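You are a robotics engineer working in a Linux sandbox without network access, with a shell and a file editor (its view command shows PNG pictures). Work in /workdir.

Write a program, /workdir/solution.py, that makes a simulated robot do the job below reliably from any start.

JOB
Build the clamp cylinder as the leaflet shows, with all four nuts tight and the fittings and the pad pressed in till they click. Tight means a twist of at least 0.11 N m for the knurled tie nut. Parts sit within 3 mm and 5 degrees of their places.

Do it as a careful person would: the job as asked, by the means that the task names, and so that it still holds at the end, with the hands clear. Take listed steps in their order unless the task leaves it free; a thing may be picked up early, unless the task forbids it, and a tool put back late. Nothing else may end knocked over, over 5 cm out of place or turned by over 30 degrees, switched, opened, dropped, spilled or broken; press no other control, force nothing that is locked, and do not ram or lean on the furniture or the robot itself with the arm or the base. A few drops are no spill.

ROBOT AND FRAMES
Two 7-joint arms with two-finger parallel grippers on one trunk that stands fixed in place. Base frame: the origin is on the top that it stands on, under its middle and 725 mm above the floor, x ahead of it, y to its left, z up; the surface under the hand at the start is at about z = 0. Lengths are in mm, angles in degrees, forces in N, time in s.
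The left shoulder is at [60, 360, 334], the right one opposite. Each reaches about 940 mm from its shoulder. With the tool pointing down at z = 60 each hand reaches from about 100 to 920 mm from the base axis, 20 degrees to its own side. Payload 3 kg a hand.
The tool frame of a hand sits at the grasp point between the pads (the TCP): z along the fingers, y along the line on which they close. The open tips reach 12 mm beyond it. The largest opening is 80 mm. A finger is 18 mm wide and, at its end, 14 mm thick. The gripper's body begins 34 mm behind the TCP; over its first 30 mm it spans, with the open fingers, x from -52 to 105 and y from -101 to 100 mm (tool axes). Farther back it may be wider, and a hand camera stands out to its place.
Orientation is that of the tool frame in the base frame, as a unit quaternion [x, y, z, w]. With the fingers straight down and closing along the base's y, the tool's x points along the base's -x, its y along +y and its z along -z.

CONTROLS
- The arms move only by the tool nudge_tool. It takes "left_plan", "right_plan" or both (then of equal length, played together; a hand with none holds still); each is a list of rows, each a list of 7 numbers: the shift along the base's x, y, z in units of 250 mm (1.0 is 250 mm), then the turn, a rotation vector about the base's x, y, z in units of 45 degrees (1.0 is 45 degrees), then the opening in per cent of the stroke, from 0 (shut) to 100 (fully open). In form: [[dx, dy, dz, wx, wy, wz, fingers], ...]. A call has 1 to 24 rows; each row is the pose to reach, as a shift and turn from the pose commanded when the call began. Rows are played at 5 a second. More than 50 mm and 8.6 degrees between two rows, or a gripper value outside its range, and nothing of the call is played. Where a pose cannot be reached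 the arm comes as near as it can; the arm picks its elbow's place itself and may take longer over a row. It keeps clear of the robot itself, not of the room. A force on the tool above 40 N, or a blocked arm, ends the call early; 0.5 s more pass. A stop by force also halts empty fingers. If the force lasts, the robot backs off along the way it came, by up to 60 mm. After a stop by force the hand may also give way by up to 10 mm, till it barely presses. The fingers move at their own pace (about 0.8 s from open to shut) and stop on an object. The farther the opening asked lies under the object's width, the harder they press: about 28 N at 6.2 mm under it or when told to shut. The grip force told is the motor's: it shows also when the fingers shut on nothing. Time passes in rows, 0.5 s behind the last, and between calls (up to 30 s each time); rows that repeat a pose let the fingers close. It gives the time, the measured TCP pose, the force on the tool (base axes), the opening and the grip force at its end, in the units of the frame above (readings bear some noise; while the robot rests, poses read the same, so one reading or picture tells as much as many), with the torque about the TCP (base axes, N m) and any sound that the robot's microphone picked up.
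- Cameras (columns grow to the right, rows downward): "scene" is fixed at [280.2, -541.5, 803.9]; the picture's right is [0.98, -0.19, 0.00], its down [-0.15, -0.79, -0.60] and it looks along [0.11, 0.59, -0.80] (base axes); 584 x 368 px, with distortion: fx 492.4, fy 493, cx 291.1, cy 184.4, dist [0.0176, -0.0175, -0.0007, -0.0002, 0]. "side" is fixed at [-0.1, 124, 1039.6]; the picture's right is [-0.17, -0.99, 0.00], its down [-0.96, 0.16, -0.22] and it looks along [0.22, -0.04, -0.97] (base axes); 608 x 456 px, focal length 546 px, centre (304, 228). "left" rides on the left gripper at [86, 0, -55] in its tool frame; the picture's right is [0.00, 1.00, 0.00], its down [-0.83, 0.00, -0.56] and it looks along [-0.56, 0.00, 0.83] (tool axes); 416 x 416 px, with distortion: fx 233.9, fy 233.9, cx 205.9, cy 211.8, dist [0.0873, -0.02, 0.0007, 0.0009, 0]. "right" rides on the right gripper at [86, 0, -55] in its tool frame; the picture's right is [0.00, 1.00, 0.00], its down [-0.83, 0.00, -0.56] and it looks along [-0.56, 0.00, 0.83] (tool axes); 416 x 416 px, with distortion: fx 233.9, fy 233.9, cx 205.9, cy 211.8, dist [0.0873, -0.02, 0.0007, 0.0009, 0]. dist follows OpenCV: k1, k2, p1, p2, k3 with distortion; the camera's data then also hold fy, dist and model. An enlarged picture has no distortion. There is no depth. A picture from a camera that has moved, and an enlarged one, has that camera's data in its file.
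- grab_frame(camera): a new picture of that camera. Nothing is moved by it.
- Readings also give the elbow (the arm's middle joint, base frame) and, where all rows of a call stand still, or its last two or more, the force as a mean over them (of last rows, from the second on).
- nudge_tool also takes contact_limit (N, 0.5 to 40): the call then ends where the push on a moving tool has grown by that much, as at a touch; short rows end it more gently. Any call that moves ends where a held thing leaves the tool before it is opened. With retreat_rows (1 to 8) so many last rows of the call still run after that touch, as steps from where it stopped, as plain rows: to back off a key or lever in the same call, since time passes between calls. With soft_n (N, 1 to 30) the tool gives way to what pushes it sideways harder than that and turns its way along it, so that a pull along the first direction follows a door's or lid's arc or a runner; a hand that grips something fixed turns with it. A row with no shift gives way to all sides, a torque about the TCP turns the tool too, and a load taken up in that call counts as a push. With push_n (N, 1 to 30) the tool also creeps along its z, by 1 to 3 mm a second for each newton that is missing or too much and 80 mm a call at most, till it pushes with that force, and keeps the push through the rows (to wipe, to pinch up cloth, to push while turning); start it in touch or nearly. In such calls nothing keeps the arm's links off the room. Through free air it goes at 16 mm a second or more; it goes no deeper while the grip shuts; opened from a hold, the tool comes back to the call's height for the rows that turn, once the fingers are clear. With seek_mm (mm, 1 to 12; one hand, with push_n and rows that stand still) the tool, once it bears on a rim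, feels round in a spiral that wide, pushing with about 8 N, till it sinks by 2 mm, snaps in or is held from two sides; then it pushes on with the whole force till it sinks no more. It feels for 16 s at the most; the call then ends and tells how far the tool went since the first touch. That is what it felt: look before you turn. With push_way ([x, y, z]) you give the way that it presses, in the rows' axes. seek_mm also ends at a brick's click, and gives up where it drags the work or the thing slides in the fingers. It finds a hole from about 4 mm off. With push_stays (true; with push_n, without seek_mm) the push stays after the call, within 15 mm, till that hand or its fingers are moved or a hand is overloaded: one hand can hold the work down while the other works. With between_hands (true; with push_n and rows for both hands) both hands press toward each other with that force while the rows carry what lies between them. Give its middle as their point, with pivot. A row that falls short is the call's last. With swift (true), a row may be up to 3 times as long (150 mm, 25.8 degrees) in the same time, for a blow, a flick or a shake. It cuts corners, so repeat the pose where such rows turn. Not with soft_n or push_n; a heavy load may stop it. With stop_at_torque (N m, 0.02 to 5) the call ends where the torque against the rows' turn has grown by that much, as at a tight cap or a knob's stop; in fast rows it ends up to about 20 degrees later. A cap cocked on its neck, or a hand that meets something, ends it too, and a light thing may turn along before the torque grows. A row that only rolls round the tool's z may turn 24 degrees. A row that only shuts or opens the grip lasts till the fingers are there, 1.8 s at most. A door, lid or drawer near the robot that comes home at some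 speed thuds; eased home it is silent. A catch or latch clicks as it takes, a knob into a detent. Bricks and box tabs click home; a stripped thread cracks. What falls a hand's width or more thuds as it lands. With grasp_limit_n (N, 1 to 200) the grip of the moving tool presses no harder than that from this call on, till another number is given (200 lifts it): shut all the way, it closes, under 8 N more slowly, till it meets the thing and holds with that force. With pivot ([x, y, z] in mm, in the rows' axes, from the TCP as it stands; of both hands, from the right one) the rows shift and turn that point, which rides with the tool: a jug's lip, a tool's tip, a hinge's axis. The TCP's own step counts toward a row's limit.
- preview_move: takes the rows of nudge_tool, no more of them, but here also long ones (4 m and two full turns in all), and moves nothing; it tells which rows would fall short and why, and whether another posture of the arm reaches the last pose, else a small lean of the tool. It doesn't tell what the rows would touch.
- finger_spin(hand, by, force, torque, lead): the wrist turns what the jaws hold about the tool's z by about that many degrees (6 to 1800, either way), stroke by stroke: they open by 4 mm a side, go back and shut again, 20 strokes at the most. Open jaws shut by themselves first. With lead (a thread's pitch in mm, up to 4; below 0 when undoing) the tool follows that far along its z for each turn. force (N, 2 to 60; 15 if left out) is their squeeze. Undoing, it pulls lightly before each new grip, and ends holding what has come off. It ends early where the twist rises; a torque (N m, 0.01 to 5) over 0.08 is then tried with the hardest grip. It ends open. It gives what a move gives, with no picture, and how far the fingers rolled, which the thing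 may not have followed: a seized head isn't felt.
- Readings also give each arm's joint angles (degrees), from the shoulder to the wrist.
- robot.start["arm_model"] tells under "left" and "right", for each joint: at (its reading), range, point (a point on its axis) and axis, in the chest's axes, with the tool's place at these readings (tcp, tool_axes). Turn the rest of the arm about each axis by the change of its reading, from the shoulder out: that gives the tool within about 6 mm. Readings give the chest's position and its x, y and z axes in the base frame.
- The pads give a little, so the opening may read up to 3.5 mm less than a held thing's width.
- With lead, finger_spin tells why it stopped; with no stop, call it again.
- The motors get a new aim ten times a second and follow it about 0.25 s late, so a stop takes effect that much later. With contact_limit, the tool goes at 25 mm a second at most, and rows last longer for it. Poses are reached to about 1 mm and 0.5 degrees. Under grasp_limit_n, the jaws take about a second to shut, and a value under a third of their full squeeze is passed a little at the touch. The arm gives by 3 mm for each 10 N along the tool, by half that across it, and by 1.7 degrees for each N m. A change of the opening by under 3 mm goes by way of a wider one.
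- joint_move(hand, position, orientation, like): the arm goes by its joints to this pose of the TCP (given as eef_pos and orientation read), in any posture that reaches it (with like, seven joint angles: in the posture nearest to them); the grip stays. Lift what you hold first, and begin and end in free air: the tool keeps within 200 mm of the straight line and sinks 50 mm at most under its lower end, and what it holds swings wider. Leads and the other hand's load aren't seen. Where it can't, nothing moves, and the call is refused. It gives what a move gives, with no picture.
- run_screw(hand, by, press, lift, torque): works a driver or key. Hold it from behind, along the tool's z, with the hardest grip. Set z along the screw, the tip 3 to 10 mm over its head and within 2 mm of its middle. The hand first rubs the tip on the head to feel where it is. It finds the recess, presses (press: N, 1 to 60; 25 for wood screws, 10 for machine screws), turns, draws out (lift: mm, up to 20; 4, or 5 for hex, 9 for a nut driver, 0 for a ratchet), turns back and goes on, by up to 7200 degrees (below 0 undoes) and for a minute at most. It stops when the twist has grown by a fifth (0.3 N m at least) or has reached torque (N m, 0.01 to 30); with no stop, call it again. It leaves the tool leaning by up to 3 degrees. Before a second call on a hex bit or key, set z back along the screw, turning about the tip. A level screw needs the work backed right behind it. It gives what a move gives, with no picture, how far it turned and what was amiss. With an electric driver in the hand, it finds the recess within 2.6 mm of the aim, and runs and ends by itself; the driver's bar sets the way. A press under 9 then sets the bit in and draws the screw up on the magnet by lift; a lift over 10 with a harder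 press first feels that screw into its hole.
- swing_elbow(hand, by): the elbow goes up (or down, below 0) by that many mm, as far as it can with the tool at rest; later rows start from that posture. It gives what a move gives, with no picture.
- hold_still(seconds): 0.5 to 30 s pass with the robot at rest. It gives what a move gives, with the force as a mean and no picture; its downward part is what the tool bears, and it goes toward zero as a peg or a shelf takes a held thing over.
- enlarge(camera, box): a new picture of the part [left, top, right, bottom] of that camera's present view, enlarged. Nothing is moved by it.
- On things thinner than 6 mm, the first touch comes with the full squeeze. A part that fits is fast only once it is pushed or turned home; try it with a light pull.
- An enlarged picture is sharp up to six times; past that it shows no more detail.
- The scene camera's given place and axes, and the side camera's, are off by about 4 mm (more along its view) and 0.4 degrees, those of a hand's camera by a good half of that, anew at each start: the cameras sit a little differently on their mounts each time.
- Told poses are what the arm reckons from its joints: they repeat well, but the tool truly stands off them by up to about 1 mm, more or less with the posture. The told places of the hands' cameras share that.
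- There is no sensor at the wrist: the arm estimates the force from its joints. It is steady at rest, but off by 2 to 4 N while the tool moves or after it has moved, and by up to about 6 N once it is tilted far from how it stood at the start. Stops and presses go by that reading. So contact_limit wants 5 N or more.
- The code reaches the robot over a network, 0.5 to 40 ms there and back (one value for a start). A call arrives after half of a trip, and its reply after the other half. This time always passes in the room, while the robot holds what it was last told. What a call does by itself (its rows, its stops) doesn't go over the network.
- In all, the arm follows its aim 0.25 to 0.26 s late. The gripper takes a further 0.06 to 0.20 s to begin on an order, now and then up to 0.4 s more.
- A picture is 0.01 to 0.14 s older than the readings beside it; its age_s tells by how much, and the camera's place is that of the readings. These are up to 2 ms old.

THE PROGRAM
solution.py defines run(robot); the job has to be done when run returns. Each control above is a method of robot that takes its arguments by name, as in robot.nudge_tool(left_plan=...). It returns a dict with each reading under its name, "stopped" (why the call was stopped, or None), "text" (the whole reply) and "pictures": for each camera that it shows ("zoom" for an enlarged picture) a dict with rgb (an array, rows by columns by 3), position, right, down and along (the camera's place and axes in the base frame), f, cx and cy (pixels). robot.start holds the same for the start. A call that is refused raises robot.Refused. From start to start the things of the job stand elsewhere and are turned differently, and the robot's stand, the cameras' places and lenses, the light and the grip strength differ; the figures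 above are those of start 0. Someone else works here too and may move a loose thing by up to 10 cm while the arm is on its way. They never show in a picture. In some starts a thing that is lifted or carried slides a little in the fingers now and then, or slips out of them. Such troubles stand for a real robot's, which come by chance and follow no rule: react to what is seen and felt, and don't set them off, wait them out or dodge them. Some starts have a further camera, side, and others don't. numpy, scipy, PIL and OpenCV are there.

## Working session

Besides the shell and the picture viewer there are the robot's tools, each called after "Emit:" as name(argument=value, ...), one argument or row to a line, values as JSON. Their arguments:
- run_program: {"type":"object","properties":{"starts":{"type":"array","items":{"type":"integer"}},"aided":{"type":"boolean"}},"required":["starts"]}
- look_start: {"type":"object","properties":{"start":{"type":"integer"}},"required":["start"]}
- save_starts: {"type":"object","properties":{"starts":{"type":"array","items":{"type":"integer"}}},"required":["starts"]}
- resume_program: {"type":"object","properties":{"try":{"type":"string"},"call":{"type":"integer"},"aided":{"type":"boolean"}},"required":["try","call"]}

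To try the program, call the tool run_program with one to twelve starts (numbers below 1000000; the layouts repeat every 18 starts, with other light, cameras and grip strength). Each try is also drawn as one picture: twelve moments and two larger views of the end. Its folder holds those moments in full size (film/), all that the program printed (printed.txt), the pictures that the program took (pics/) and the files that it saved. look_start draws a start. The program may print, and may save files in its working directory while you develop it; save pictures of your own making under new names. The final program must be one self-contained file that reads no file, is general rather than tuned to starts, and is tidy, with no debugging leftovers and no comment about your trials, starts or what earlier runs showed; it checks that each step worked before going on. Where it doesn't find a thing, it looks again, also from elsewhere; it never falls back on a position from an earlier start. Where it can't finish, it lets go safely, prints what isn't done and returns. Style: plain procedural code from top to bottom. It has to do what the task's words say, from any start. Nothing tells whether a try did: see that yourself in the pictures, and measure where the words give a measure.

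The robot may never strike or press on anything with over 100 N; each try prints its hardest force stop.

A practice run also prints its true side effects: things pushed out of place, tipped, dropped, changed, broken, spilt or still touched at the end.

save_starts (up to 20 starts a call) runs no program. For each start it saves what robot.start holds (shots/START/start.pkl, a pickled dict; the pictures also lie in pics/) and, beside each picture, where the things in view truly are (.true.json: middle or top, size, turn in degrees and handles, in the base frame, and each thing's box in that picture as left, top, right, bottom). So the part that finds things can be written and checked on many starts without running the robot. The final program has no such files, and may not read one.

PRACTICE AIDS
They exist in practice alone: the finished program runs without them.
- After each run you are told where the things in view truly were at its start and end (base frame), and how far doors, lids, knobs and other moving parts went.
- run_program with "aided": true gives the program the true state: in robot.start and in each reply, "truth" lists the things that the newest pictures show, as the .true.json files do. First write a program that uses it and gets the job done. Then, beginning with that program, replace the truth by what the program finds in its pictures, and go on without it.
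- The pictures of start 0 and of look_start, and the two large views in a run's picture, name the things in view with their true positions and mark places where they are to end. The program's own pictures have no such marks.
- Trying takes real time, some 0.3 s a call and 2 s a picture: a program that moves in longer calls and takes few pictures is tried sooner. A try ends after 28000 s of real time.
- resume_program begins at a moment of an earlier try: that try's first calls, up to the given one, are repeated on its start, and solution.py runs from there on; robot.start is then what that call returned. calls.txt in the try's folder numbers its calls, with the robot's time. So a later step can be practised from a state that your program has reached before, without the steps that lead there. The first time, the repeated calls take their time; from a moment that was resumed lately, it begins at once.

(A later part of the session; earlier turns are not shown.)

Emit:
run_program(
  starts=[154,155,156,157,158,159,160,161,162,163,168,170],
)

```text
start 154: the program ran to its end; ended at 930 s after 580 calls; force stops 0; side effects: none; picture: runs/048_start154/film.png
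truly, at the start (base frame, mm): cylinder foot middle [218.0, 83.0, 60.0], turned 169.0 degrees; barrel gasket middle [277.0, 267.0, 14.0], turned -67.0 degrees; cylinder barrel middle [373.0, -2.0, 30.0], turned -35.0 degrees; piston middle [288.0, 365.0, 50.0], turned 45.0 degrees; buffer ring middle [364.0, 201.0, 5.0], turned 129.0 degrees; cylinder head middle [319.0, -119.0, 10.0], turned -87.0 degrees; rod bush middle [307.0, -205.0, 11.0], turned 110.0 degrees; knurled tie nut middle [286.0, 173.0, 7.0], turned -107.0 degrees; knurled tie nut middle [50.0, 140.0, 7.0], turned -22.0 degrees; knurled tie nut middle [222.0, -144.0, 7.0], turned 23.0 degrees; knurled tie nut middle [370.0, -295.0, 7.0], turned 39.0 degrees; red air fitting middle [212.0, -28.0, 16.0], turned 175.0 degrees; blue air fitting middle [264.0, -365.0, 16.0], turned -55.0 degrees; pressure pad middle [399.0, 142.0, 9.0], turned 178.0 degrees; cylinder leaflet middle [546.0, 206.0, 133.0], turned -91.0 degrees; fitting block middle [395.0, -150.0, 10.0], turned -90.0 degrees
truly, at the end (base frame, mm): cylinder foot middle [217.0, 80.0, 60.0], turned 167.0 degrees; barrel gasket middle [218.0, 81.0, 32.0], turned -121.0 degrees; cylinder barrel middle [217.0, 80.0, 64.0], turned -32.0 degrees; piston middle [217.0, 80.0, 90.0], turned 18.0 degrees; buffer ring middle [216.0, 80.0, 61.0], turned 124.0 degrees; cylinder head middle [201.0, 84.0, 100.0], turned 166.0 degrees; rod bush middle [217.0, 80.0, 109.0], turned 173.0 degrees; knurled tie nut middle [201.0, 105.0, 117.0], turned 151.0 degrees; knurled tie nut middle [192.0, 65.0, 117.0], turned -38.0 degrees; knurled tie nut middle [242.0, 96.0, 117.0], turned -20.0 degrees; knurled tie nut middle [233.0, 55.0, 117.0], turned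 71.0 degrees; red air fitting middle [266.0, 68.0, 36.0], turned -156.0 degrees; blue air fitting middle [169.0, 92.0, 115.0], turned -106.0 degrees; pressure pad middle [217.0, 80.0, 139.0], turned 164.0 degrees

start 155: the program ran to its end; ended at 875 s after 554 calls; force stops 0; side effects: none; picture: runs/048_start155/film.png
truly, at the start (base frame, mm): cylinder foot middle [327.0, 60.0, 60.0], turned 178.0 degrees; barrel gasket middle [165.0, 141.0, 14.0], turned -77.0 degrees; cylinder barrel middle [452.0, 113.0, 30.0], turned 0.0 degrees; piston middle [446.0, 200.0, 50.0], turned 131.0 degrees; buffer ring middle [330.0, 331.0, 5.0], turned 95.0 degrees; cylinder head middle [313.0, -200.0, 10.0], turned -82.0 degrees; rod bush middle [94.0, -157.0, 11.0], turned 57.0 degrees; knurled tie nut middle [69.0, 170.0, 7.0], turned 82.0 degrees; knurled tie nut middle [357.0, 150.0, 7.0], turned 53.0 degrees; knurled tie nut middle [226.0, -39.0, 7.0], turned 131.0 degrees; knurled tie nut middle [137.0, -53.0, 7.0], turned -91.0 degrees; red air fitting middle [414.0, -30.0, 16.0], turned 38.0 degrees; blue air fitting middle [170.0, -58.0, 16.0], turned -174.0 degrees; pressure pad middle [279.0, -39.0, 9.0], turned 61.0 degrees; cylinder leaflet middle [614.0, 206.0, 133.0], turned -91.0 degrees; fitting block middle [445.0, -150.0, 10.0], turned -90.0 degrees
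truly, at the end (base frame, mm): cylinder foot middle [326.0, 59.0, 60.0], turned 175.0 degrees; barrel gasket middle [327.0, 60.0, 32.0], turned -92.0 degrees; cylinder barrel middle [326.0, 59.0, 64.0], turned 27.0 degrees; piston middle [326.0, 59.0, 90.0], turned 92.0 degrees; buffer ring middle [326.0, 59.0, 61.0], turned 16.0 degrees; cylinder head middle [309.0, 60.0, 100.0], turned 175.0 degrees; rod bush middle [326.0, 58.0, 109.0], turned -15.0 degrees; knurled tie nut middle [307.0, 82.0, 117.0], turned 46.0 degrees; knurled tie nut middle [345.0, 36.0, 117.0], turned -45.0 degrees; knurled tie nut middle [349.0, 78.0, 117.0], turned 133.0 degrees; knurled tie nut middle [303.0, 40.0, 117.0], turned -108.0 degrees; blue air fitting middle [276.0, 63.0, 115.0], turned 60.0 degrees; pressure pad middle [326.0, 59.0, 139.0], turned 53.0 degrees

start 156: the program ran to its end; ended at 4042 s after 3138 calls; force stops 0; side effects: none; picture: runs/048_start156/film.png
truly, at the start (base frame, mm): cylinder foot middle [151.0, -84.0, 60.0], turned 10.0 degrees; barrel gasket middle [363.0, 211.0, 14.0], turned -107.0 degrees; cylinder barrel middle [509.0, 77.0, 30.0], turned -27.0 degrees; piston middle [279.0, 156.0, 50.0], turned -27.0 degrees; buffer ring middle [179.0, 236.0, 5.0], turned 52.0 degrees; cylinder head middle [320.0, -96.0, 10.0], turned -6.0 degrees; rod bush middle [479.0, -220.0, 11.0], turned -54.0 degrees; knurled tie nut middle [441.0, 138.0, 7.0], turned 16.0 degrees; knurled tie nut middle [227.0, -192.0, 7.0], turned 169.0 degrees; knurled tie nut middle [497.0, -7.0, 7.0], turned 151.0 degrees; knurled tie nut middle [533.0, -156.0, 7.0], turned -41.0 degrees; red air fitting middle [223.0, 31.0, 16.0], turned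 29.0 degrees; blue air fitting middle [396.0, 59.0, 16.0], turned -17.0 degrees; pressure pad middle [262.0, 336.0, 9.0], turned -139.0 degrees; cylinder leaflet middle [579.0, 350.0, 133.0], turned -88.0 degrees; fitting block middle [445.0, -100.0, 10.0], turned -90.0 degrees
truly, at the end (base frame, mm): cylinder foot middle [202.0, -105.0, 60.0], turned 13.0 degrees; barrel gasket middle [202.0, -105.0, 32.0], turned -82.0 degrees; cylinder barrel middle [202.0, -104.0, 64.0], turned -35.0 degrees; piston middle [202.0, -104.0, 90.0], turned 19.0 degrees; buffer ring middle [202.0, -104.0, 61.0], turned 57.0 degrees; cylinder head middle [218.0, -101.0, 100.0], turned 13.0 degrees; rod bush middle [202.0, -105.0, 109.0], turned -128.0 degrees; knurled tie nut middle [177.0, -89.0, 117.0], turned 107.0 degrees; knurled tie nut middle [218.0, -80.0, 117.0], turned -141.0 degrees; knurled tie nut middle [186.0, -130.0, 117.0], turned 152.0 degrees; knurled tie nut middle [227.0, -121.0, 117.0], turned -119.0 degrees; red air fitting middle [310.0, 30.0, 16.0], turned -8.0 degrees; blue air fitting middle [396.0, 59.0, 16.0], turned -17.0 degrees; pressure pad middle [262.0, 336.0, 9.0], turned -139.0 degrees; cylinder leaflet middle [579.0, 350.0, 133.0], turned -88.0 degrees
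Not done: red fitting, blue fitting, pad (no grasp suits both the part and its seat).

start 157: the program ran to its end; ended at 945 s after 576 calls; force stops 0; side effects: none; picture: runs/048_start157/film.png
truly, at the start (base frame, mm): cylinder foot middle [270.0, -78.0, 60.0], turned 166.0 degrees; barrel gasket middle [143.0, 50.0, 14.0], turned -81.0 degrees; cylinder barrel middle [430.0, -60.0, 30.0], turned 90.0 degrees; piston middle [197.0, 208.0, 50.0], turned -160.0 degrees; buffer ring middle [280.0, 85.0, 5.0], turned 8.0 degrees; cylinder head middle [573.0, -223.0, 10.0], turned -81.0 degrees; rod bush middle [341.0, -274.0, 11.0], turned -24.0 degrees; knurled tie nut middle [393.0, -127.0, 7.0], turned 95.0 degrees; knurled tie nut middle [438.0, -126.0, 7.0], turned 123.0 degrees; knurled tie nut middle [275.0, -193.0, 7.0], turned 180.0 degrees; knurled tie nut middle [391.0, -197.0, 7.0], turned 8.0 degrees; red air fitting middle [366.0, -411.0, 16.0], turned 124.0 degrees; blue air fitting middle [447.0, -3.0, 16.0], turned 3.0 degrees; pressure pad middle [285.0, 207.0, 9.0], turned 108.0 degrees; cylinder leaflet middle [629.0, 150.0, 133.0], turned -90.0 degrees; fitting block middle [445.0, -250.0, 10.0], turned -90.0 degrees
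truly, at the end (base frame, mm): cylinder foot middle [269.0, -79.0, 60.0], turned 164.0 degrees; barrel gasket middle [270.0, -79.0, 32.0], turned -37.0 degrees; cylinder barrel middle [269.0, -80.0, 64.0], turned 107.0 degrees; piston middle [270.0, -80.0, 90.0], turned -107.0 degrees; buffer ring middle [269.0, -80.0, 61.0], turned 22.0 degrees; cylinder head middle [253.0, -75.0, 100.0], turned 163.0 degrees; rod bush middle [270.0, -80.0, 109.0], turned 173.0 degrees; knurled tie nut middle [283.0, -105.0, 117.0], turned 29.0 degrees; knurled tie nut middle [255.0, -53.0, 117.0], turned 36.0 degrees; knurled tie nut middle [295.0, -65.0, 117.0], turned -107.0 degrees; knurled tie nut middle [243.0, -94.0, 117.0], turned -14.0 degrees; red air fitting middle [317.0, -93.0, 36.0], turned 49.0 degrees; blue air fitting middle [221.0, -66.0, 115.0], turned -43.0 degrees; pressure pad middle [270.0, -80.0, 139.0], turned 31.0 degrees

start 158: the program ran to its end; ended at 340 s after 228 calls; force stops 0; side effects: none; picture: runs/048_start158/film.png
truly, at the start (base frame, mm): cylinder foot middle [312.0, 285.0, 60.0], turned 3.0 degrees; barrel gasket middle [303.0, 394.0, 14.0], turned -121.0 degrees; cylinder barrel middle [380.0, 556.0, 30.0], turned -177.0 degrees; piston middle [318.0, 170.0, 50.0], turned 76.0 degrees; buffer ring middle [167.0, 315.0, 5.0], turned -43.0 degrees; cylinder head middle [99.0, 121.0, 10.0], turned 140.0 degrees; rod bush middle [459.0, 180.0, 11.0], turned 16.0 degrees; knurled tie nut middle [281.0, 85.0, 7.0], turned 76.0 degrees; knurled tie nut middle [490.0, -92.0, 7.0], turned 163.0 degrees; knurled tie nut middle [294.0, -85.0, 7.0], turned 80.0 degrees; knurled tie nut middle [290.0, 16.0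, 7.0], turned -168.0 degrees; red air fitting middle [102.0, 199.0, 16.0], turned -162.0 degrees; blue air fitting middle [173.0, 234.0, 16.0], turned 129.0 degrees; pressure pad middle [400.0, 414.0, 9.0], turned -32.0 degrees; gasket rest middle [303.0, 394.0, 6.0], turned -121.0 degrees; fitting block middle [445.0, 50.0, 10.0], turned -90.0 degrees
truly, at the end (base frame, mm): cylinder foot middle [360.0, 262.0, 60.0], turned 3.0 degrees; barrel gasket middle [360.0, 262.0, 32.0], turned -87.0 degrees; cylinder barrel middle [360.0, 262.0, 64.0], turned 153.0 degrees; piston middle [360.0, 263.0, 90.0], turned 49.0 degrees; buffer ring middle [167.0, 315.0, 5.0], turned -43.0 degrees; cylinder head middle [99.0, 121.0, 10.0], turned 140.0 degrees; rod bush middle [459.0, 180.0, 11.0], turned 16.0 degrees; knurled tie nut middle [281.0, 85.0, 7.0], turned 76.0 degrees; knurled tie nut middle [490.0, -92.0, 7.0], turned 163.0 degrees; knurled tie nut middle [294.0, -85.0, 7.0], turned 80.0 degrees; knurled tie nut middle [290.0, 16.0, 7.0], turned -168.0 degrees; red air fitting middle [102.0, 199.0, 16.0], turned -162.0 degrees; blue air fitting middle [173.0, 234.0, 16.0], turned 129.0 degrees; pressure pad middle [400.0, 414.0, 9.0], turned -32.0 degrees; cylinder leaflet middle [623.0, 393.0, 133.0], turned -89.0 degrees; gasket rest middle [303.0, 394.0, 6.0], turned -121.0 degrees
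Not done: buffer ring, head, bush, nut, nut, nut, nut, red fitting, blue fitting, pad (the fingers do not get to the part).

start 159: the program ran to its end; ended at 930 s after 587 calls; force stops 0; side effects: none; picture: runs/048_start159/film.png
truly, at the start (base frame, mm): cylinder foot middle [270.0, -10.0, 60.0], turned -113.0 degrees; barrel gasket middle [215.0, 140.0, 14.0], turned -89.0 degrees; cylinder barrel middle [335.0, 228.0, 30.0], turned -81.0 degrees; piston middle [445.0, 158.0, 50.0], turned -65.0 degrees; buffer ring middle [364.0, 350.0, 5.0], turned 50.0 degrees; cylinder head middle [123.0, -96.0, 10.0], turned -111.0 degrees; rod bush middle [510.0, -117.0, 11.0], turned -4.0 degrees; knurled tie nut middle [313.0, -130.0, 7.0], turned 83.0 degrees; knurled tie nut middle [455.0, 74.0, 7.0], turned -175.0 degrees; knurled tie nut middle [377.0, -148.0, 7.0], turned 158.0 degrees; knurled tie nut middle [627.0, -101.0, 7.0], turned 48.0 degrees; red air fitting middle [207.0, -180.0, 16.0], turned -104.0 degrees; blue air fitting middle [389.0, -1.0, 16.0], turned -91.0 degrees; pressure pad middle [297.0, 115.0, 9.0], turned 42.0 degrees; cylinder leaflet middle [629.0, 250.0, 133.0], turned -90.0 degrees; fitting block middle [445.0, -150.0, 10.0], turned -90.0 degrees
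truly, at the end (base frame, mm): cylinder foot middle [267.0, -10.0, 60.0], turned -114.0 degrees; barrel gasket middle [267.0, -9.0, 32.0], turned -44.0 degrees; cylinder barrel middle [267.0, -9.0, 64.0], turned -137.0 degrees; piston middle [268.0, -9.0, 90.0], turned -103.0 degrees; buffer ring middle [268.0, -9.0, 61.0], turned 49.0 degrees; cylinder head middle [261.0, -24.0, 100.0], turned -114.0 degrees; rod bush middle [268.0, -9.0, 109.0], turned -134.0 degrees; knurled tie nut middle [257.0, 18.0, 117.0], turned 43.0 degrees; knurled tie nut middle [278.0, -37.0, 117.0], turned 87.0 degrees; knurled tie nut middle [240.0, -20.0, 117.0], turned 150.0 degrees; knurled tie nut middle [295.0, 1.0, 117.0], turned 62.0 degrees; red air fitting middle [288.0, 36.0, 36.0], turned -9.0 degrees; blue air fitting middle [247.0, -55.0, 115.0], turned -167.0 degrees; pressure pad middle [268.0, -9.0, 139.0], turned 27.0 degrees

start 160: the program ran to its end; ended at 973 s after 606 calls; force stops 0; side effects: none; picture: runs/048_start160/film.png
truly, at the start (base frame, mm): cylinder foot middle [617.0, 10.0, 60.0], turned 76.0 degrees; barrel gasket middle [208.0, 285.0, 14.0], turned -84.0 degrees; cylinder barrel middle [367.0, 145.0, 30.0], turned 71.0 degrees; piston middle [375.0, 351.0, 50.0], turned 131.0 degrees; buffer ring middle [430.0, 77.0, 5.0], turned 165.0 degrees; cylinder head middle [342.0, -178.0, 10.0], turned -175.0 degrees; rod bush middle [278.0, -24.0, 11.0], turned 77.0 degrees; knurled tie nut middle [202.0, -6.0, 7.0], turned -139.0 degrees; knurled tie nut middle [497.0, -12.0, 7.0], turned 17.0 degrees; knurled tie nut middle [248.0, -112.0, 7.0], turned -102.0 degrees; knurled tie nut middle [336.0, -57.0, 7.0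], turned -152.0 degrees; red air fitting middle [227.0, 88.0, 16.0], turned -148.0 degrees; blue air fitting middle [458.0, 244.0, 16.0], turned 103.0 degrees; pressure pad middle [333.0, 213.0, 9.0], turned 171.0 degrees; cylinder leaflet middle [603.0, 358.0, 133.0], turned -93.0 degrees; fitting block middle [445.0, -50.0, 10.0], turned -90.0 degrees
truly, at the end (base frame, mm): cylinder foot middle [617.0, 12.0, 60.0], turned 75.0 degrees; barrel gasket middle [616.0, 13.0, 32.0], turned 174.0 degrees; cylinder barrel middle [616.0, 12.0, 64.0], turned 15.0 degrees; piston middle [617.0, 12.0, 90.0], turned 66.0 degrees; buffer ring middle [616.0, 12.0, 61.0], turned 87.0 degrees; cylinder head middle [620.0, 28.0, 100.0], turned 75.0 degrees; rod bush middle [617.0, 12.0, 109.0], turned 44.0 degrees; knurled tie nut middle [632.0, -13.0, 117.0], turned -72.0 degrees; knurled tie nut middle [591.0, -3.0, 117.0], turned 25.0 degrees; knurled tie nut middle [602.0, 38.0, 117.0], turned -110.0 degrees; knurled tie nut middle [642.0, 27.0, 117.0], turned -112.0 degrees; red air fitting middle [604.0, -36.0, 36.0], turned 168.0 degrees; blue air fitting middle [629.0, 60.0, 115.0], turned 146.0 degrees; pressure pad middle [617.0, 12.0, 139.0], turned 118.0 degrees; cylinder leaflet middle [603.0, 358.0, 133.0], turned -93.0 degrees

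start 161: the program ran to its end; ended at 1081 s after 702 calls; force stops 0; side effects: none; picture: runs/048_start161/film.png
truly, at the start (base frame, mm): cylinder foot middle [377.0, 229.0, 60.0], turned -67.0 degrees; barrel gasket middle [360.0, 484.0, 14.0], turned -55.0 degrees; cylinder barrel middle [259.0, 320.0, 30.0], turned 89.0 degrees; piston middle [255.0, 190.0, 50.0], turned -57.0 degrees; buffer ring middle [58.0, 517.0, 5.0], turned -22.0 degrees; cylinder head middle [541.0, -89.0, 10.0], turned -71.0 degrees; rod bush middle [94.0, -20.0, 11.0], turned -83.0 degrees; knurled tie nut middle [271.0, 24.0, 7.0], turned -22.0 degrees; knurled tie nut middle [549.0, 209.0, 7.0], turned 104.0 degrees; knurled tie nut middle [129.0, 214.0, 7.0], turned -128.0 degrees; knurled tie nut middle [517.0, 111.0, 7.0], turned -38.0 degrees; red air fitting middle [565.0, 129.0, 16.0], turned -177.0 degrees; blue air fitting middle [486.0, 312.0, 16.0], turned -159.0 degrees; pressure pad middle [449.0, 503.0, 9.0], turned 19.0 degrees; fitting block middle [445.0, 50.0, 10.0], turned -90.0 degrees; gasket rest middle [360.0, 484.0, 6.0], turned -55.0 degrees
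truly, at the end (base frame, mm): cylinder foot middle [376.0, 220.0, 60.0], turned -66.0 degrees; barrel gasket middle [376.0, 220.0, 32.0], turned -61.0 degrees; cylinder barrel middle [376.0, 220.0, 64.0], turned 91.0 degrees; piston middle [376.0, 221.0, 90.0], turned -87.0 degrees; buffer ring middle [377.0, 221.0, 61.0], turned -88.0 degrees; cylinder head middle [383.0, 206.0, 100.0], turned -67.0 degrees; rod bush middle [377.0, 221.0, 109.0], turned -11.0 degrees; knurled tie nut middle [348.0, 231.0, 117.0], turned -67.0 degrees; knurled tie nut middle [387.0, 248.0, 117.0], turned 88.0 degrees; knurled tie nut middle [404.0, 209.0, 117.0], turned -180.0 degrees; knurled tie nut middle [365.0, 193.0, 117.0], turned -32.0 degrees; red air fitting middle [356.0, 266.0, 36.0], turned 6.0 degrees; blue air fitting middle [396.0, 175.0, 115.0], turned 145.0 degrees; pressure pad middle [376.0, 221.0, 139.0], turned -10.0 degrees; cylinder leaflet middle [621.0, 501.0, 133.0], turned -91.0 degrees; gasket rest middle [360.0, 484.0, 6.0], turned -55.0 degrees

start 162: the program ran to its end; ended at 940 s after 575 calls; force stops 0; side effects: none; picture: runs/048_start162/film.png
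truly, at the start (base frame, mm): cylinder foot middle [329.0, 106.0, 60.0], turned 33.0 degrees; barrel gasket middle [209.0, 270.0, 14.0], turned -68.0 degrees; cylinder barrel middle [237.0, 374.0, 30.0], turned 56.0 degrees; piston middle [342.0, 418.0, 50.0], turned -70.0 degrees; buffer ring middle [174.0, 27.0, 5.0], turned -60.0 degrees; cylinder head middle [260.0, -141.0, 10.0], turned 5.0 degrees; rod bush middle [189.0, -208.0, 11.0], turned 133.0 degrees; knurled tie nut middle [348.0, -183.0, 7.0], turned 98.0 degrees; knurled tie nut middle [154.0, 115.0, 7.0], turned -101.0 degrees; knurled tie nut middle [209.0, 80.0, 7.0], turned -123.0 degrees; knurled tie nut middle [364.0, -246.0, 7.0], turned 89.0 degrees; red air fitting middle [357.0, 268.0, 16.0], turned -72.0 degrees; blue air fitting middle [342.0, -48.0, 16.0], turned -55.0 degrees; pressure pad middle [377.0, 224.0, 9.0], turned -92.0 degrees; cylinder leaflet middle [542.0, 274.0, 133.0], turned -89.0 degrees; fitting block middle [395.0, -100.0, 10.0], turned -90.0 degrees
truly, at the end (base frame, mm): cylinder foot middle [328.0, 108.0, 60.0], turned 32.0 degrees; barrel gasket middle [328.0, 107.0, 32.0], turned -103.0 degrees; cylinder barrel middle [327.0, 108.0, 64.0], turned 109.0 degrees; piston middle [327.0, 107.0, 90.0], turned -108.0 degrees; cylinder head middle [341.0, 117.0, 100.0], turned 32.0 degrees; rod bush middle [327.0, 107.0, 109.0], turned -37.0 degrees; knurled tie nut middle [299.0, 114.0, 117.0], turned 40.0 degrees; knurled tie nut middle [334.0, 137.0, 117.0], turned -78.0 degrees; knurled tie nut middle [321.0, 79.0, 117.0], turned -112.0 degrees; knurled tie nut middle [357.0, 101.0, 117.0], turned 96.0 degrees; red air fitting middle [286.0, 81.0, 36.0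], turned 90.0 degrees; blue air fitting middle [370.0, 134.0, 115.0], turned -3.0 degrees; pressure pad middle [327.0, 107.0, 139.0], turned -108.0 degrees; cylinder leaflet middle [542.0, 274.0, 133.0], turned -89.0 degrees

start 163: the program ran to its end; ended at 951 s after 584 calls; force stops 0; side effects: none; picture: runs/048_start163/film.png
truly, at the start (base frame, mm): cylinder foot middle [401.0, 284.0, 60.0], turned 121.0 degrees; barrel gasket middle [224.0, 137.0, 14.0], turned -84.0 degrees; cylinder barrel middle [423.0, -36.0, 30.0], turned -60.0 degrees; piston middle [471.0, 43.0, 50.0], turned -172.0 degrees; buffer ring middle [150.0, 58.0, 5.0], turned 147.0 degrees; cylinder head middle [121.0, -121.0, 10.0], turned -53.0 degrees; rod bush middle [268.0, -318.0, 11.0], turned -105.0 degrees; knurled tie nut middle [275.0, -46.0, 7.0], turned 103.0 degrees; knurled tie nut middle [364.0, -80.0, 7.0], turned -118.0 degrees; knurled tie nut middle [330.0, -227.0, 7.0], turned -173.0 degrees; knurled tie nut middle [307.0, 18.0, 7.0], turned -65.0 degrees; red air fitting middle [278.0, -127.0, 16.0], turned -23.0 degrees; blue air fitting middle [290.0, -266.0, 16.0], turned 111.0 degrees; pressure pad middle [344.0, 110.0, 9.0], turned -113.0 degrees; cylinder leaflet middle [618.0, 164.0, 133.0], turned -88.0 degrees; fitting block middle [445.0, -250.0, 10.0], turned -90.0 degrees
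truly, at the end (base frame, mm): cylinder foot middle [403.0, 282.0, 60.0], turned 121.0 degrees; barrel gasket middle [403.0, 282.0, 32.0], turned -53.0 degrees; cylinder barrel middle [403.0, 282.0, 64.0], turned -52.0 degrees; piston middle [403.0, 282.0, 90.0], turned -143.0 degrees; buffer ring middle [403.0, 283.0, 61.0], turned 8.0 degrees; cylinder head middle [394.0, 295.0, 100.0], turned 120.0 degrees; rod bush middle [403.0, 282.0, 109.0], turned -132.0 degrees; knurled tie nut middle [374.0, 290.0, 117.0], turned 142.0 degrees; knurled tie nut middle [431.0, 275.0, 117.0], turned -57.0 degrees; knurled tie nut middle [395.0, 253.0, 117.0], turned 168.0 degrees; knurled tie nut middle [410.0, 311.0, 117.0], turned -110.0 degrees; red air fitting middle [428.0, 239.0, 36.0], turned -113.0 degrees; blue air fitting middle [377.0, 324.0, 115.0], turned -138.0 degrees; pressure pad middle [403.0, 282.0, 139.0], turned -112.0 degrees

start 168: the program ran to its end; ended at 947 s after 595 calls; force stops 0; side effects: none; picture: runs/048_start168/film.png
truly, at the start (base frame, mm): cylinder foot middle [194.0, 62.0, 60.0], turned -176.0 degrees; barrel gasket middle [222.0, 220.0, 14.0], turned -128.0 degrees; cylinder barrel middle [93.0, 155.0, 30.0], turned 106.0 degrees; piston middle [467.0, 220.0, 50.0], turned 88.0 degrees; buffer ring middle [407.0, 363.0, 5.0], turned 118.0 degrees; cylinder head middle [100.0, -195.0, 10.0], turned 139.0 degrees; rod bush middle [311.0, -150.0, 11.0], turned -91.0 degrees; knurled tie nut middle [355.0, -46.0, 7.0], turned -3.0 degrees; knurled tie nut middle [532.0, -112.0, 7.0], turned -99.0 degrees; knurled tie nut middle [217.0, -171.0, 7.0], turned -105.0 degrees; knurled tie nut middle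 [234.0, -96.0, 7.0], turned 94.0 degrees; red air fitting middle [550.0, -48.0, 16.0], turned -10.0 degrees; blue air fitting middle [368.0, 203.0, 16.0], turned 25.0 degrees; pressure pad middle [439.0, 34.0, 9.0], turned 38.0 degrees; cylinder leaflet middle [629.0, 250.0, 133.0], turned -90.0 degrees; fitting block middle [445.0, -150.0, 10.0], turned -90.0 degrees
truly, at the end (base frame, mm): cylinder foot middle [193.0, 61.0, 60.0], turned 179.0 degrees; barrel gasket middle [193.0, 61.0, 32.0], turned -108.0 degrees; cylinder barrel middle [194.0, 61.0, 64.0], turned 115.0 degrees; piston middle [194.0, 62.0, 90.0], turned 107.0 degrees; buffer ring middle [194.0, 62.0, 61.0], turned -160.0 degrees; cylinder head middle [177.0, 61.0, 100.0], turned 179.0 degrees; rod bush middle [194.0, 61.0, 109.0], turned 178.0 degrees; knurled tie nut middle [172.0, 41.0, 117.0], turned -14.0 degrees; knurled tie nut middle [214.0, 40.0, 117.0], turned -38.0 degrees; knurled tie nut middle [214.0, 82.0, 117.0], turned -166.0 degrees; knurled tie nut middle [172.0, 83.0, 117.0], turned -44.0 degrees; red air fitting middle [243.0, 60.0, 36.0], turned 48.0 degrees; blue air fitting middle [144.0, 61.0, 115.0], turned 62.0 degrees; pressure pad middle [194.0, 62.0, 139.0], turned 77.0 degrees

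start 170: the program ran to its end; ended at 1053 s after 641 calls; force stops 1, the hardest at 40 N; side effects: none; picture: runs/048_start170/film.png
truly, at the start (base frame, mm): cylinder foot middle [434.0, 230.0, 60.0], turned -89.0 degrees; barrel gasket middle [212.0, 45.0, 14.0], turned -81.0 degrees; cylinder barrel middle [263.0, -61.0, 30.0], turned -28.0 degrees; piston middle [268.0, 242.0, 50.0], turned 107.0 degrees; buffer ring middle [347.0, 304.0, 5.0], turned 75.0 degrees; cylinder head middle [412.0, -92.0, 10.0], turned -103.0 degrees; rod bush middle [207.0, -148.0, 11.0], turned 93.0 degrees; knurled tie nut middle [337.0, -55.0, 7.0], turned 155.0 degrees; knurled tie nut middle [333.0, -212.0, 7.0], turned 140.0 degrees; knurled tie nut middle [234.0, -267.0, 7.0], turned 149.0 degrees; knurled tie nut middle [316.0, -162.0, 7.0], turned -3.0 degrees; red air fitting middle [527.0, -119.0, 16.0], turned 46.0 degrees; blue air fitting middle [339.0, -290.0, 16.0], turned -120.0 degrees; pressure pad middle [461.0, 68.0, 9.0], turned -12.0 degrees; cylinder leaflet middle [621.0, 150.0, 133.0], turned -88.0 degrees; fitting block middle [445.0, -250.0, 10.0], turned -90.0 degrees
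truly, at the end (base frame, mm): cylinder foot middle [428.0, 227.0, 60.0], turned -87.0 degrees; barrel gasket middle [427.0, 227.0, 32.0], turned -68.0 degrees; cylinder barrel middle [429.0, 227.0, 64.0], turned 59.0 degrees; piston middle [429.0, 227.0, 90.0], turned 100.0 degrees; buffer ring middle [430.0, 227.0, 61.0], turned 72.0 degrees; cylinder head middle [429.0, 211.0, 100.0], turned -87.0 degrees; rod bush middle [429.0, 227.0, 109.0], turned -134.0 degrees; knurled tie nut middle [450.0, 207.0, 117.0], turned 159.0 degrees; knurled tie nut middle [448.0, 249.0, 117.0], turned -164.0 degrees; knurled tie nut middle [406.0, 247.0, 117.0], turned -142.0 degrees; knurled tie nut middle [408.0, 205.0, 117.0], turned 53.0 degrees; red air fitting middle [425.0, 277.0, 36.0], turned -120.0 degrees; blue air fitting middle [431.0, 178.0, 115.0], turned -116.0 degrees; pressure pad middle [429.0, 227.0, 139.0], turned -9.0 degrees
```

View /workdir/runs/048_start158/film.png

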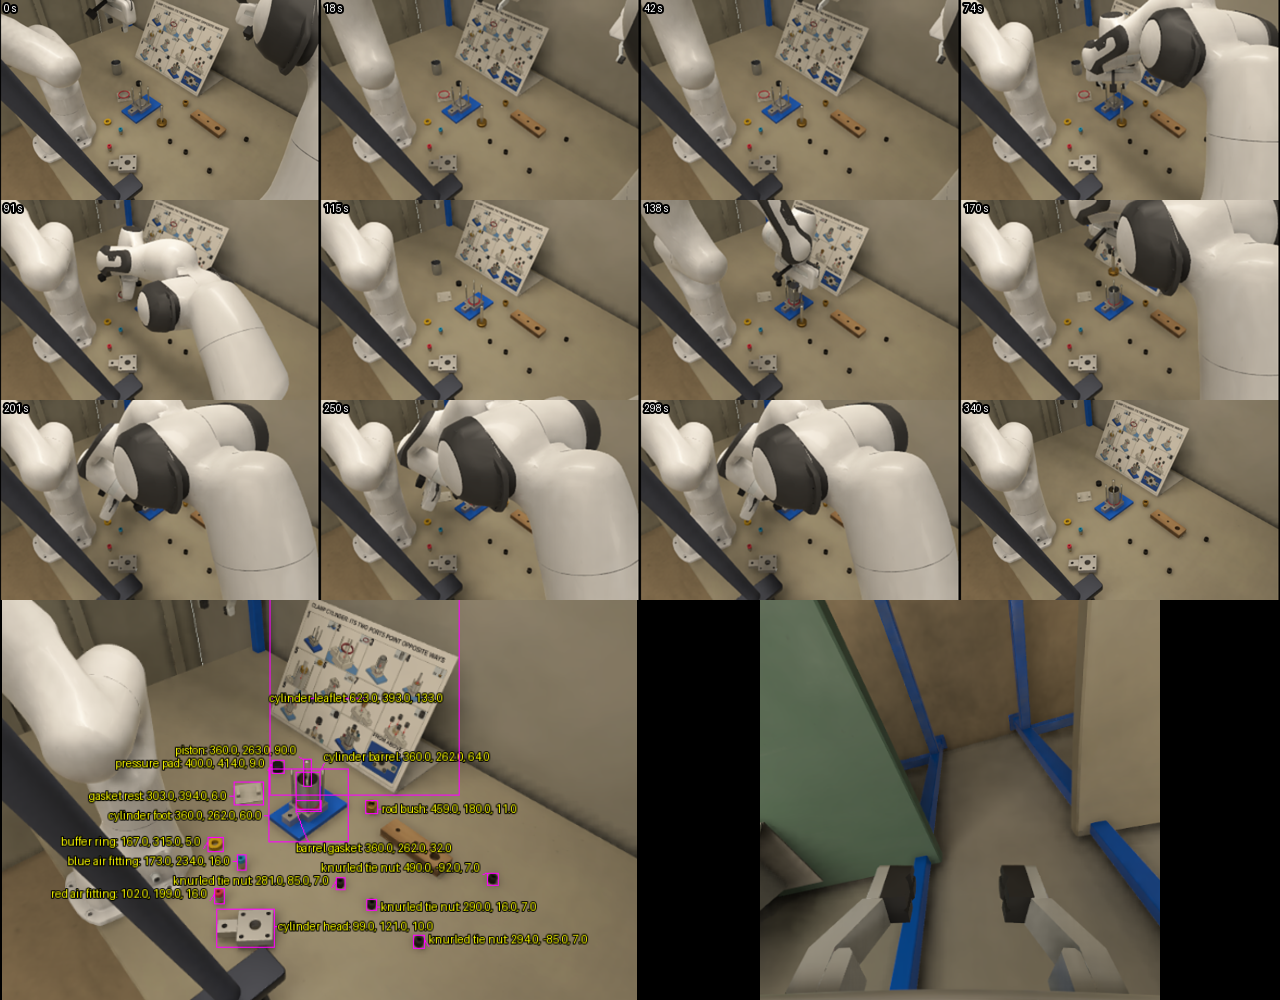

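```bash
cd /workdir; sed -n 150,228p runs/048_start158/calls.txt | awk '{printf "%s@%s:%s ",$1,$2,substr($4,1,3)} END{print ""}'; grep -v "nudge_tool$\|enlarge$\|joint_move$" runs/048_start158/calls.txt | head; grep -v "nudge_tool$\|enlarge$\|joint_move$" runs/048_start170/calls.txt | head; cat src/50_moving.py; cat src/25_arm.py
```

```text
150@230.4:nud 151@231.5:nud 152@235.5:nud 153@235.5:enl 154@235.7:enl 155@236.9:enl 156@237.9:nud 157@239.1:nud 158@242.9:nud 159@244.0:nud 160@247.6:nud 161@247.7:enl 162@247.8:enl 163@248.8:nud 164@249.9:nud 165@253.1:nud 166@254.2:nud 167@258.3:nud 168@259.4:nud 169@263.5:nud 170@264.6:nud 171@268.8:nud 172@269.9:nud 173@273.9:nud 174@273.9:enl 175@274.0:enl 176@275.0:nud 177@276.1:nud 178@280.3:nud 179@281.4:nud 180@285.6:nud 181@285.7:enl 182@285.8:enl 183@286.8:enl 184@287.8:nud 185@288.9:nud 186@293.0:nud 187@294.1:nud 188@298.4:nud 189@298.4:enl 190@298.6:enl 191@299.1:enl 192@300.1:nud 193@301.2:nud 194@305.1:nud 195@306.2:nud 196@308.9:nud 197@310.1:nud 198@314.3:nud 199@314.3:enl 200@314.4:enl 201@315.4:enl 202@316.5:nud 203@317.6:nud 204@321.9:nud 205@323.0:nud 206@327.4:nud 207@327.4:enl 208@327.5:enl 209@328.5:enl 210@329.4:nud 211@330.6:nud 212@331.7:nud 213@337.8:nud 214@339.9:nud 
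# ---------------------------------------------------------------- keeping clear

AMPLE = 30.0


def hand_shape(opening):
    return finger_shape(opening) + HAND_BODY


def other_hand(hand):
    return HANDS[hand == "left"]


def gaps(shape, poses, others):
    """For each pose of a shape, how far it keeps from other shapes, up to AMPLE."""
    poses = np.asarray(poses)
    points = rim_points(shape, 9) @ poses[:, :3, :3].transpose(0, 2, 1) + poses[:, None, :3, 3]
    low, high = points.min(axis=1) - AMPLE, points.max(axis=1) + AMPLE
    nearest = np.full(len(poses), AMPLE)
    for other, at in others:
        box = apply(at, corners(other))
        near = ((low < box.max(axis=0)) & (high > box.min(axis=0))).all(axis=1) & (nearest > -3)
        if near.any():
            nearest[near] = np.minimum(nearest[near], distance_to(other, at, points[near]).min(axis=1))
            theirs = apply(at, rim_points(other, max(6, np.ptp(box, axis=0).max() / 25)))
            local = (theirs - poses[near, None, :3, 3]) @ poses[near, :3, :3]
            nearest[near] = np.minimum(nearest[near], distance_to(shape, shift(), local).min(axis=1))
    return nearest


def lowest(shape, poses):
    """For each pose of a shape, its height over the table."""
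    poses = np.asarray(poses)
    return (poses[:, 2, :3] @ rim_points(shape, 3).T).min(axis=1) + poses[:, 2, 3]


def arm_balls(arm, postures):
    """Middles and radii of balls that cover an arm; the first three are at its shoulder."""
    _, points, axes = arm_at(arm, np.asarray(postures))
    shoulder, elbow, wrist = points[:, 1], points[:, 3], points[:, 5]
    inward = -np.sign(arm["point"][0, 1]) * axes[:, 5]
    middles = [shoulder - 70 * axes[:, 1], shoulder + 70 * axes[:, 1], (shoulder + elbow) / 2, elbow,
               (elbow + wrist) / 2 + 35 * inward, wrist, wrist + 78 * inward]
    return np.stack(middles, axis=1), np.array([62, 62, 75, 100, 80, 60, 56])


def arm_obstacles(cell, hand, posture):
    """An arm and its hand as shapes that the other must keep clear of."""
    arm = cell["arm"][hand]
    middles, radii = arm_balls(arm, [posture])
    links = [([cylinder(radius, -radius, radius, "paper")], shift(*middle)) for middle, radius in zip(middles[0], radii)]
    return links + [(hand_shape(OPEN), arm_at(arm, posture[None])[0][0])]


def guarded_zones(cell):
    """The room round its post and its arms' bases that the robot does not let a hand into."""
    return [(POST_GUARD, shift())] + [(BASE_GUARD, shift(*arm["point"][0, :2])) for arm in cell["arm"].values()]


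def room_for_arm(cell, hand, postures, others):
    middles, radii = arm_balls(cell["arm"][hand], postures)
    return np.min([(distance_to(shape, at, middles) - radii)[:, 3:].min(axis=1) for shape, at in others], axis=0)


# ---------------------------------------------------------------- travelling

CRUISING_HEIGHTS = (70, 120, 160, 200, 250, 310, 370, 430)
ARRIVED = 7.0
PARKED = np.array([35.0, -34, -66, 136, -34, 64, 5])


def at_height(pose, height):
    return shift(z=max(0.0, height - pose[2, 3])) @ pose


def straight(start, end, pace):
    """Poses from start, left out, to end."""
    step = step_between(start, end)
    count = int(np.ceil(max(length(step[:3]) / pace, length(step[3:]) / 7.5) - 0.02))
    return [displaced(start, step * (i + 1) / count) for i in range(count)]


def beeline(arm, start, end):
    """Poses on a straight way from start to end, or None if the arm cannot follow it."""
    poses = straight(start, end, 42)
    postures, spare = postures_for(arm, [start] + poses)
    smooth = abs(np.diff(postures, axis=0)).max(initial=0) < 25
    return poses if smooth and spare.min() >= min(spare[0], 1) else None


def sweep(arm, start, end):
    """Poses from start to end along which all joints turn evenly, or None if either is out of reach."""
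    (first, last), spare = postures_for(arm, [start, end])
    for count in range(1, 90) if spare[0] > -20 and spare[1] > 0 else ():
        share = np.linspace(0, 1, count + 1)
        poses = arm_at(arm, first + share[:, None] * (last - first))[0]
        poses[:, 2, 3] = start[2, 3] + share * (end[2, 3] - start[2, 3])
        steps = np.array([step_between(*pair) for pair in zip(poses, poses[1:])])
        if length(steps[:, :3]).max() < 42 and length(steps[:, 3:]).max() < 8:
            return [*poses[1:-1], end]
    return None


def ways(arm, start, goal, heights):
    """Ways that the arm can take: up, across and down, the low and direct ones first."""
    midway = shift(370, 100 * np.sign(arm["point"][0, 1])) @ pointing_down()
    for detour, height, across in itertools.product((0, 1, 2), heights, (beeline, sweep)):
        stops = [at_height(pose, height if detour < 2 else 0) for pose in (start, goal)]
        stops[1:1] = [at_height(midway, height)] * (detour > 0)
        legs = [across(arm, *pair) for pair in zip(stops, stops[1:])]
        if all(leg is not None for leg in legs):
            yield straight(start, stops[0], 25) + sum(legs, []) + straight(stops[-1], goal, 30)


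def route(cell, hand, goal):
    """The first way to a goal that leaves the hand and its load enough room, else the roomiest free one, else None."""
    start, held = tool_pose(cell, hand), cell["held"][hand]
    others = surroundings(cell) + arm_obstacles(cell, other_hand(hand), joints(cell, other_hand(hand)))
    shape = hand_shape(max(cell["opening"][hand], width(cell, hand)))

    def room(poses):
        free = np.minimum(gaps(shape, poses, others + guarded_zones(cell)), lowest(shape, poses))
        if held:
            free = np.minimum(free, gaps(SHAPES[held["kind"]], np.asarray(poses) @ held["pose"], others))
        postures, spare = postures_for(cell["arm"][hand], poses)
        return np.minimum(free, np.where(spare > -20, room_for_arm(cell, hand, postures, others[1:]), -1))

    def wanted(poses):
        """Less room will do near the ends of the way."""
        steps = np.array([[step_between(end, pose) for end in (start, goal)] for pose in poses])
        return np.minimum((at_ends - 1 + 0.15 * length(steps[..., [0, 1, 3, 4, 5]])).min(axis=1), 20)

    at_ends = np.minimum(room([start, goal]), 6)
    unseen = max([0] + [corners(shape_of(cell, kind))[:, 2].max() for kind in SHAPES if is_missing(cell, kind)])
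    heights = [height for height in CRUISING_HEIGHTS if height > unseen + 30 + (height_of(held["kind"]) if held else 0)]
    best, least_lack = None, 15
    for poses in ways(cell["arm"][hand], start, goal, heights):
        samples = poses + [displaced(a, step_between(a, b) / 2) for a, b in zip([start] + poses, poses)]
        free = room(samples)
        lack = (wanted(samples) - free).max()
        if lack < least_lack - 1 and free.min() > min(at_ends.min() - 1, 3):
            best, least_lack = poses, lack
        if least_lack < 1:
            break
    return best


def follow(cell, hand, poses):
    """Plays poses as rows; False if the robot was stopped."""
    while poses:
        start = tool_pose(cell, hand)
        poses = straight(start, poses[0], 44)[:-1] + poses
        if play(cell, hand, [step_between(start, pose) for pose in poses[:24]])["stopped"]:
            return False
        poses = poses[24:]
    return True


def is_at(cell, hand, pose, within=3.0):
    step = step_between(tool_pose(cell, hand), pose)
    return length(step[:3]) < within and length(step[3:]) < within / 2


def straighten_arm(cell, hand, goal, posture=None):
    """Brings the arm to a pose nearby in a posture, by default that with the elbow upright, if it is in another."""
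    posture = postures_for(cell["arm"][hand], [goal])[0][0] if posture is None else posture
    if not is_at(cell, hand, goal, ARRIVED) or abs(joints(cell, hand) - posture).max() > 25:
        try:
            call(cell, "joint_move", hand=hand, position=goal[:3, 3].tolist(), like=posture.tolist(),
                 orientation=Rotation.from_matrix(goal[:3, :3]).as_quat().tolist())
        except Setback:
            elbows = arm_at(cell["arm"][hand], np.array([joints(cell, hand), posture]))[1][:, 3, 2]
            if elbows[1] > elbows[0] + 5:
                call(cell, "swing_elbow", hand=hand, by=float(elbows[1] - elbows[0]))


def travel(cell, hand, goal, posture=None):
    """Takes a hand to a pose in free air."""
    if is_at(cell, hand, goal, ARRIVED):
        return
    if is_parked(cell, hand):
        straighten_arm(cell, hand, tool_pose(cell, hand))
    poses = route(cell, hand, goal)
    if poses and not follow(cell, hand, poses):
        raise Setback("the hand was stopped on its way")
    if poses and is_at(cell, hand, goal, 80):
        straighten_arm(cell, hand, goal, posture)
    if not is_at(cell, hand, goal, ARRIVED):
        cell["unreached"].append((hand, goal))
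        raise Setback("the hand has no way to its goal")


def move_to(cell, hand, goal, pace=20.0, **options):
    """A short straight move."""
    return nudge(cell, hand, step_between(tool_pose(cell, hand), goal), pace, **options)


def come_down(cell, hand, goal):
    """Moves over a goal nearby, then straight down to it."""
    start = tool_pose(cell, hand)
    above = at_height(goal, start[2, 3])
    if not follow(cell, hand, straight(start, above, 20) + straight(above, goal, 15)):
        raise Setback("the hand was stopped on its way down")


def parking_pose(cell, hand):
    return arm_at(cell["arm"][hand], PARKED[None])[0][0]


def is_parked(cell, hand):
    return is_at(cell, hand, parking_pose(cell, hand), ARRIVED)


def take_over(cell, hand):
    """Gets the other arm out of this hand's way, with the narrow side of its shoulder toward the table."""
    travel(cell, other_hand(hand), parking_pose(cell, other_hand(hand)), PARKED)


def read_arm(start, hand):
    """The arm's joint axes and its tool pose at the start, in the base frame."""
    model = {key: np.array(value, float) for key, value in start["arm_model"][hand].items()}
    chest = shift(*start["chest position"])
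    chest[:3, :3] = np.transpose(start["chest axes"])
    tool = shift(*model["tcp"])
    tool[:3, :3] = model["tool_axes"].T
    return {"at": model["at"], "range": model["range"], "point": apply(chest, model["point"]),
            "axis": model["axis"] @ chest[:3, :3].T / length(model["axis"])[:, None], "tool": chest @ tool}


def arm_at(arm, postures):
    """Tool poses, joint points and joint axes for rows of seven joint angles."""
    chain = np.tile(np.eye(4), (len(postures), 1, 1))
    points, axes = [], []
    for point, axis, angles in zip(arm["point"], arm["axis"], (postures - arm["at"]).T):
        points.append(chain[:, :3, :3] @ point + chain[:, :3, 3])
        axes.append(chain[:, :3, :3] @ axis)
        joint = np.tile(np.eye(4), (len(postures), 1, 1))
        joint[:, :3, :3] = Rotation.from_rotvec(angles[:, None] * axis, degrees=True).as_matrix()
        joint[:, :3, 3] = point - joint[:, :3, :3] @ point
        chain = chain @ joint
    return chain @ arm["tool"], np.stack(points, axis=1), np.stack(axes, axis=1)


def postures_for(arm, tools):
    """Joint angles with the elbow upright for tool poses, and how many degrees each keeps from its limits."""
    tools = np.asarray(tools)
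    away = tools[:, :2, 3] - 207 * tools[:, :2, 2] - arm["point"][0, :2]
    bearing = np.degrees(np.arctan2(away[:, 1], away[:, 0]))
    yaw = np.degrees(np.arctan2(-tools[:, 0, 1], tools[:, 1, 1]))
    sense = np.sign(arm["axis"][0, 2])
    postures = np.tile([0.0, 10, 0, 125, 0, 45, 0], (len(tools), 1))
    postures[:, 0], postures[:, 6] = sense * bearing, sense * (bearing - yaw)
    for _ in range(16):
        reached, points, axes = arm_at(arm, postures)
        spin = Rotation.from_matrix(tools[:, :3, :3] @ reached[:, :3, :3].transpose(0, 2, 1)).as_rotvec()
        error = np.hstack([tools[:, :3, 3] - reached[:, :3, 3], 300 * spin])
        slopes = np.concatenate([np.cross(axes, reached[:, None, :3, 3] - points), 300 * axes], axis=2)
        slopes[:, 2] = 0
        change = np.linalg.solve(slopes @ slopes.transpose(0, 2, 1) + 200 * np.eye(7), slopes @ error[..., None])[..., 0]
        postures += np.degrees(change / np.maximum(1, 2.5 * abs(change).max(axis=1, keepdims=True)))
    middle = arm["range"].mean(axis=1)
    postures = middle + wrapped(postures - middle)
    spare = np.minimum(postures - arm["range"][:, 0], arm["range"][:, 1] - postures).min(axis=1)
    spare = np.minimum(spare, postures[:, 3] - STRAIGHT_ELBOW)
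    return postures, np.where(length(error) < 1, spare, -90.0)
```

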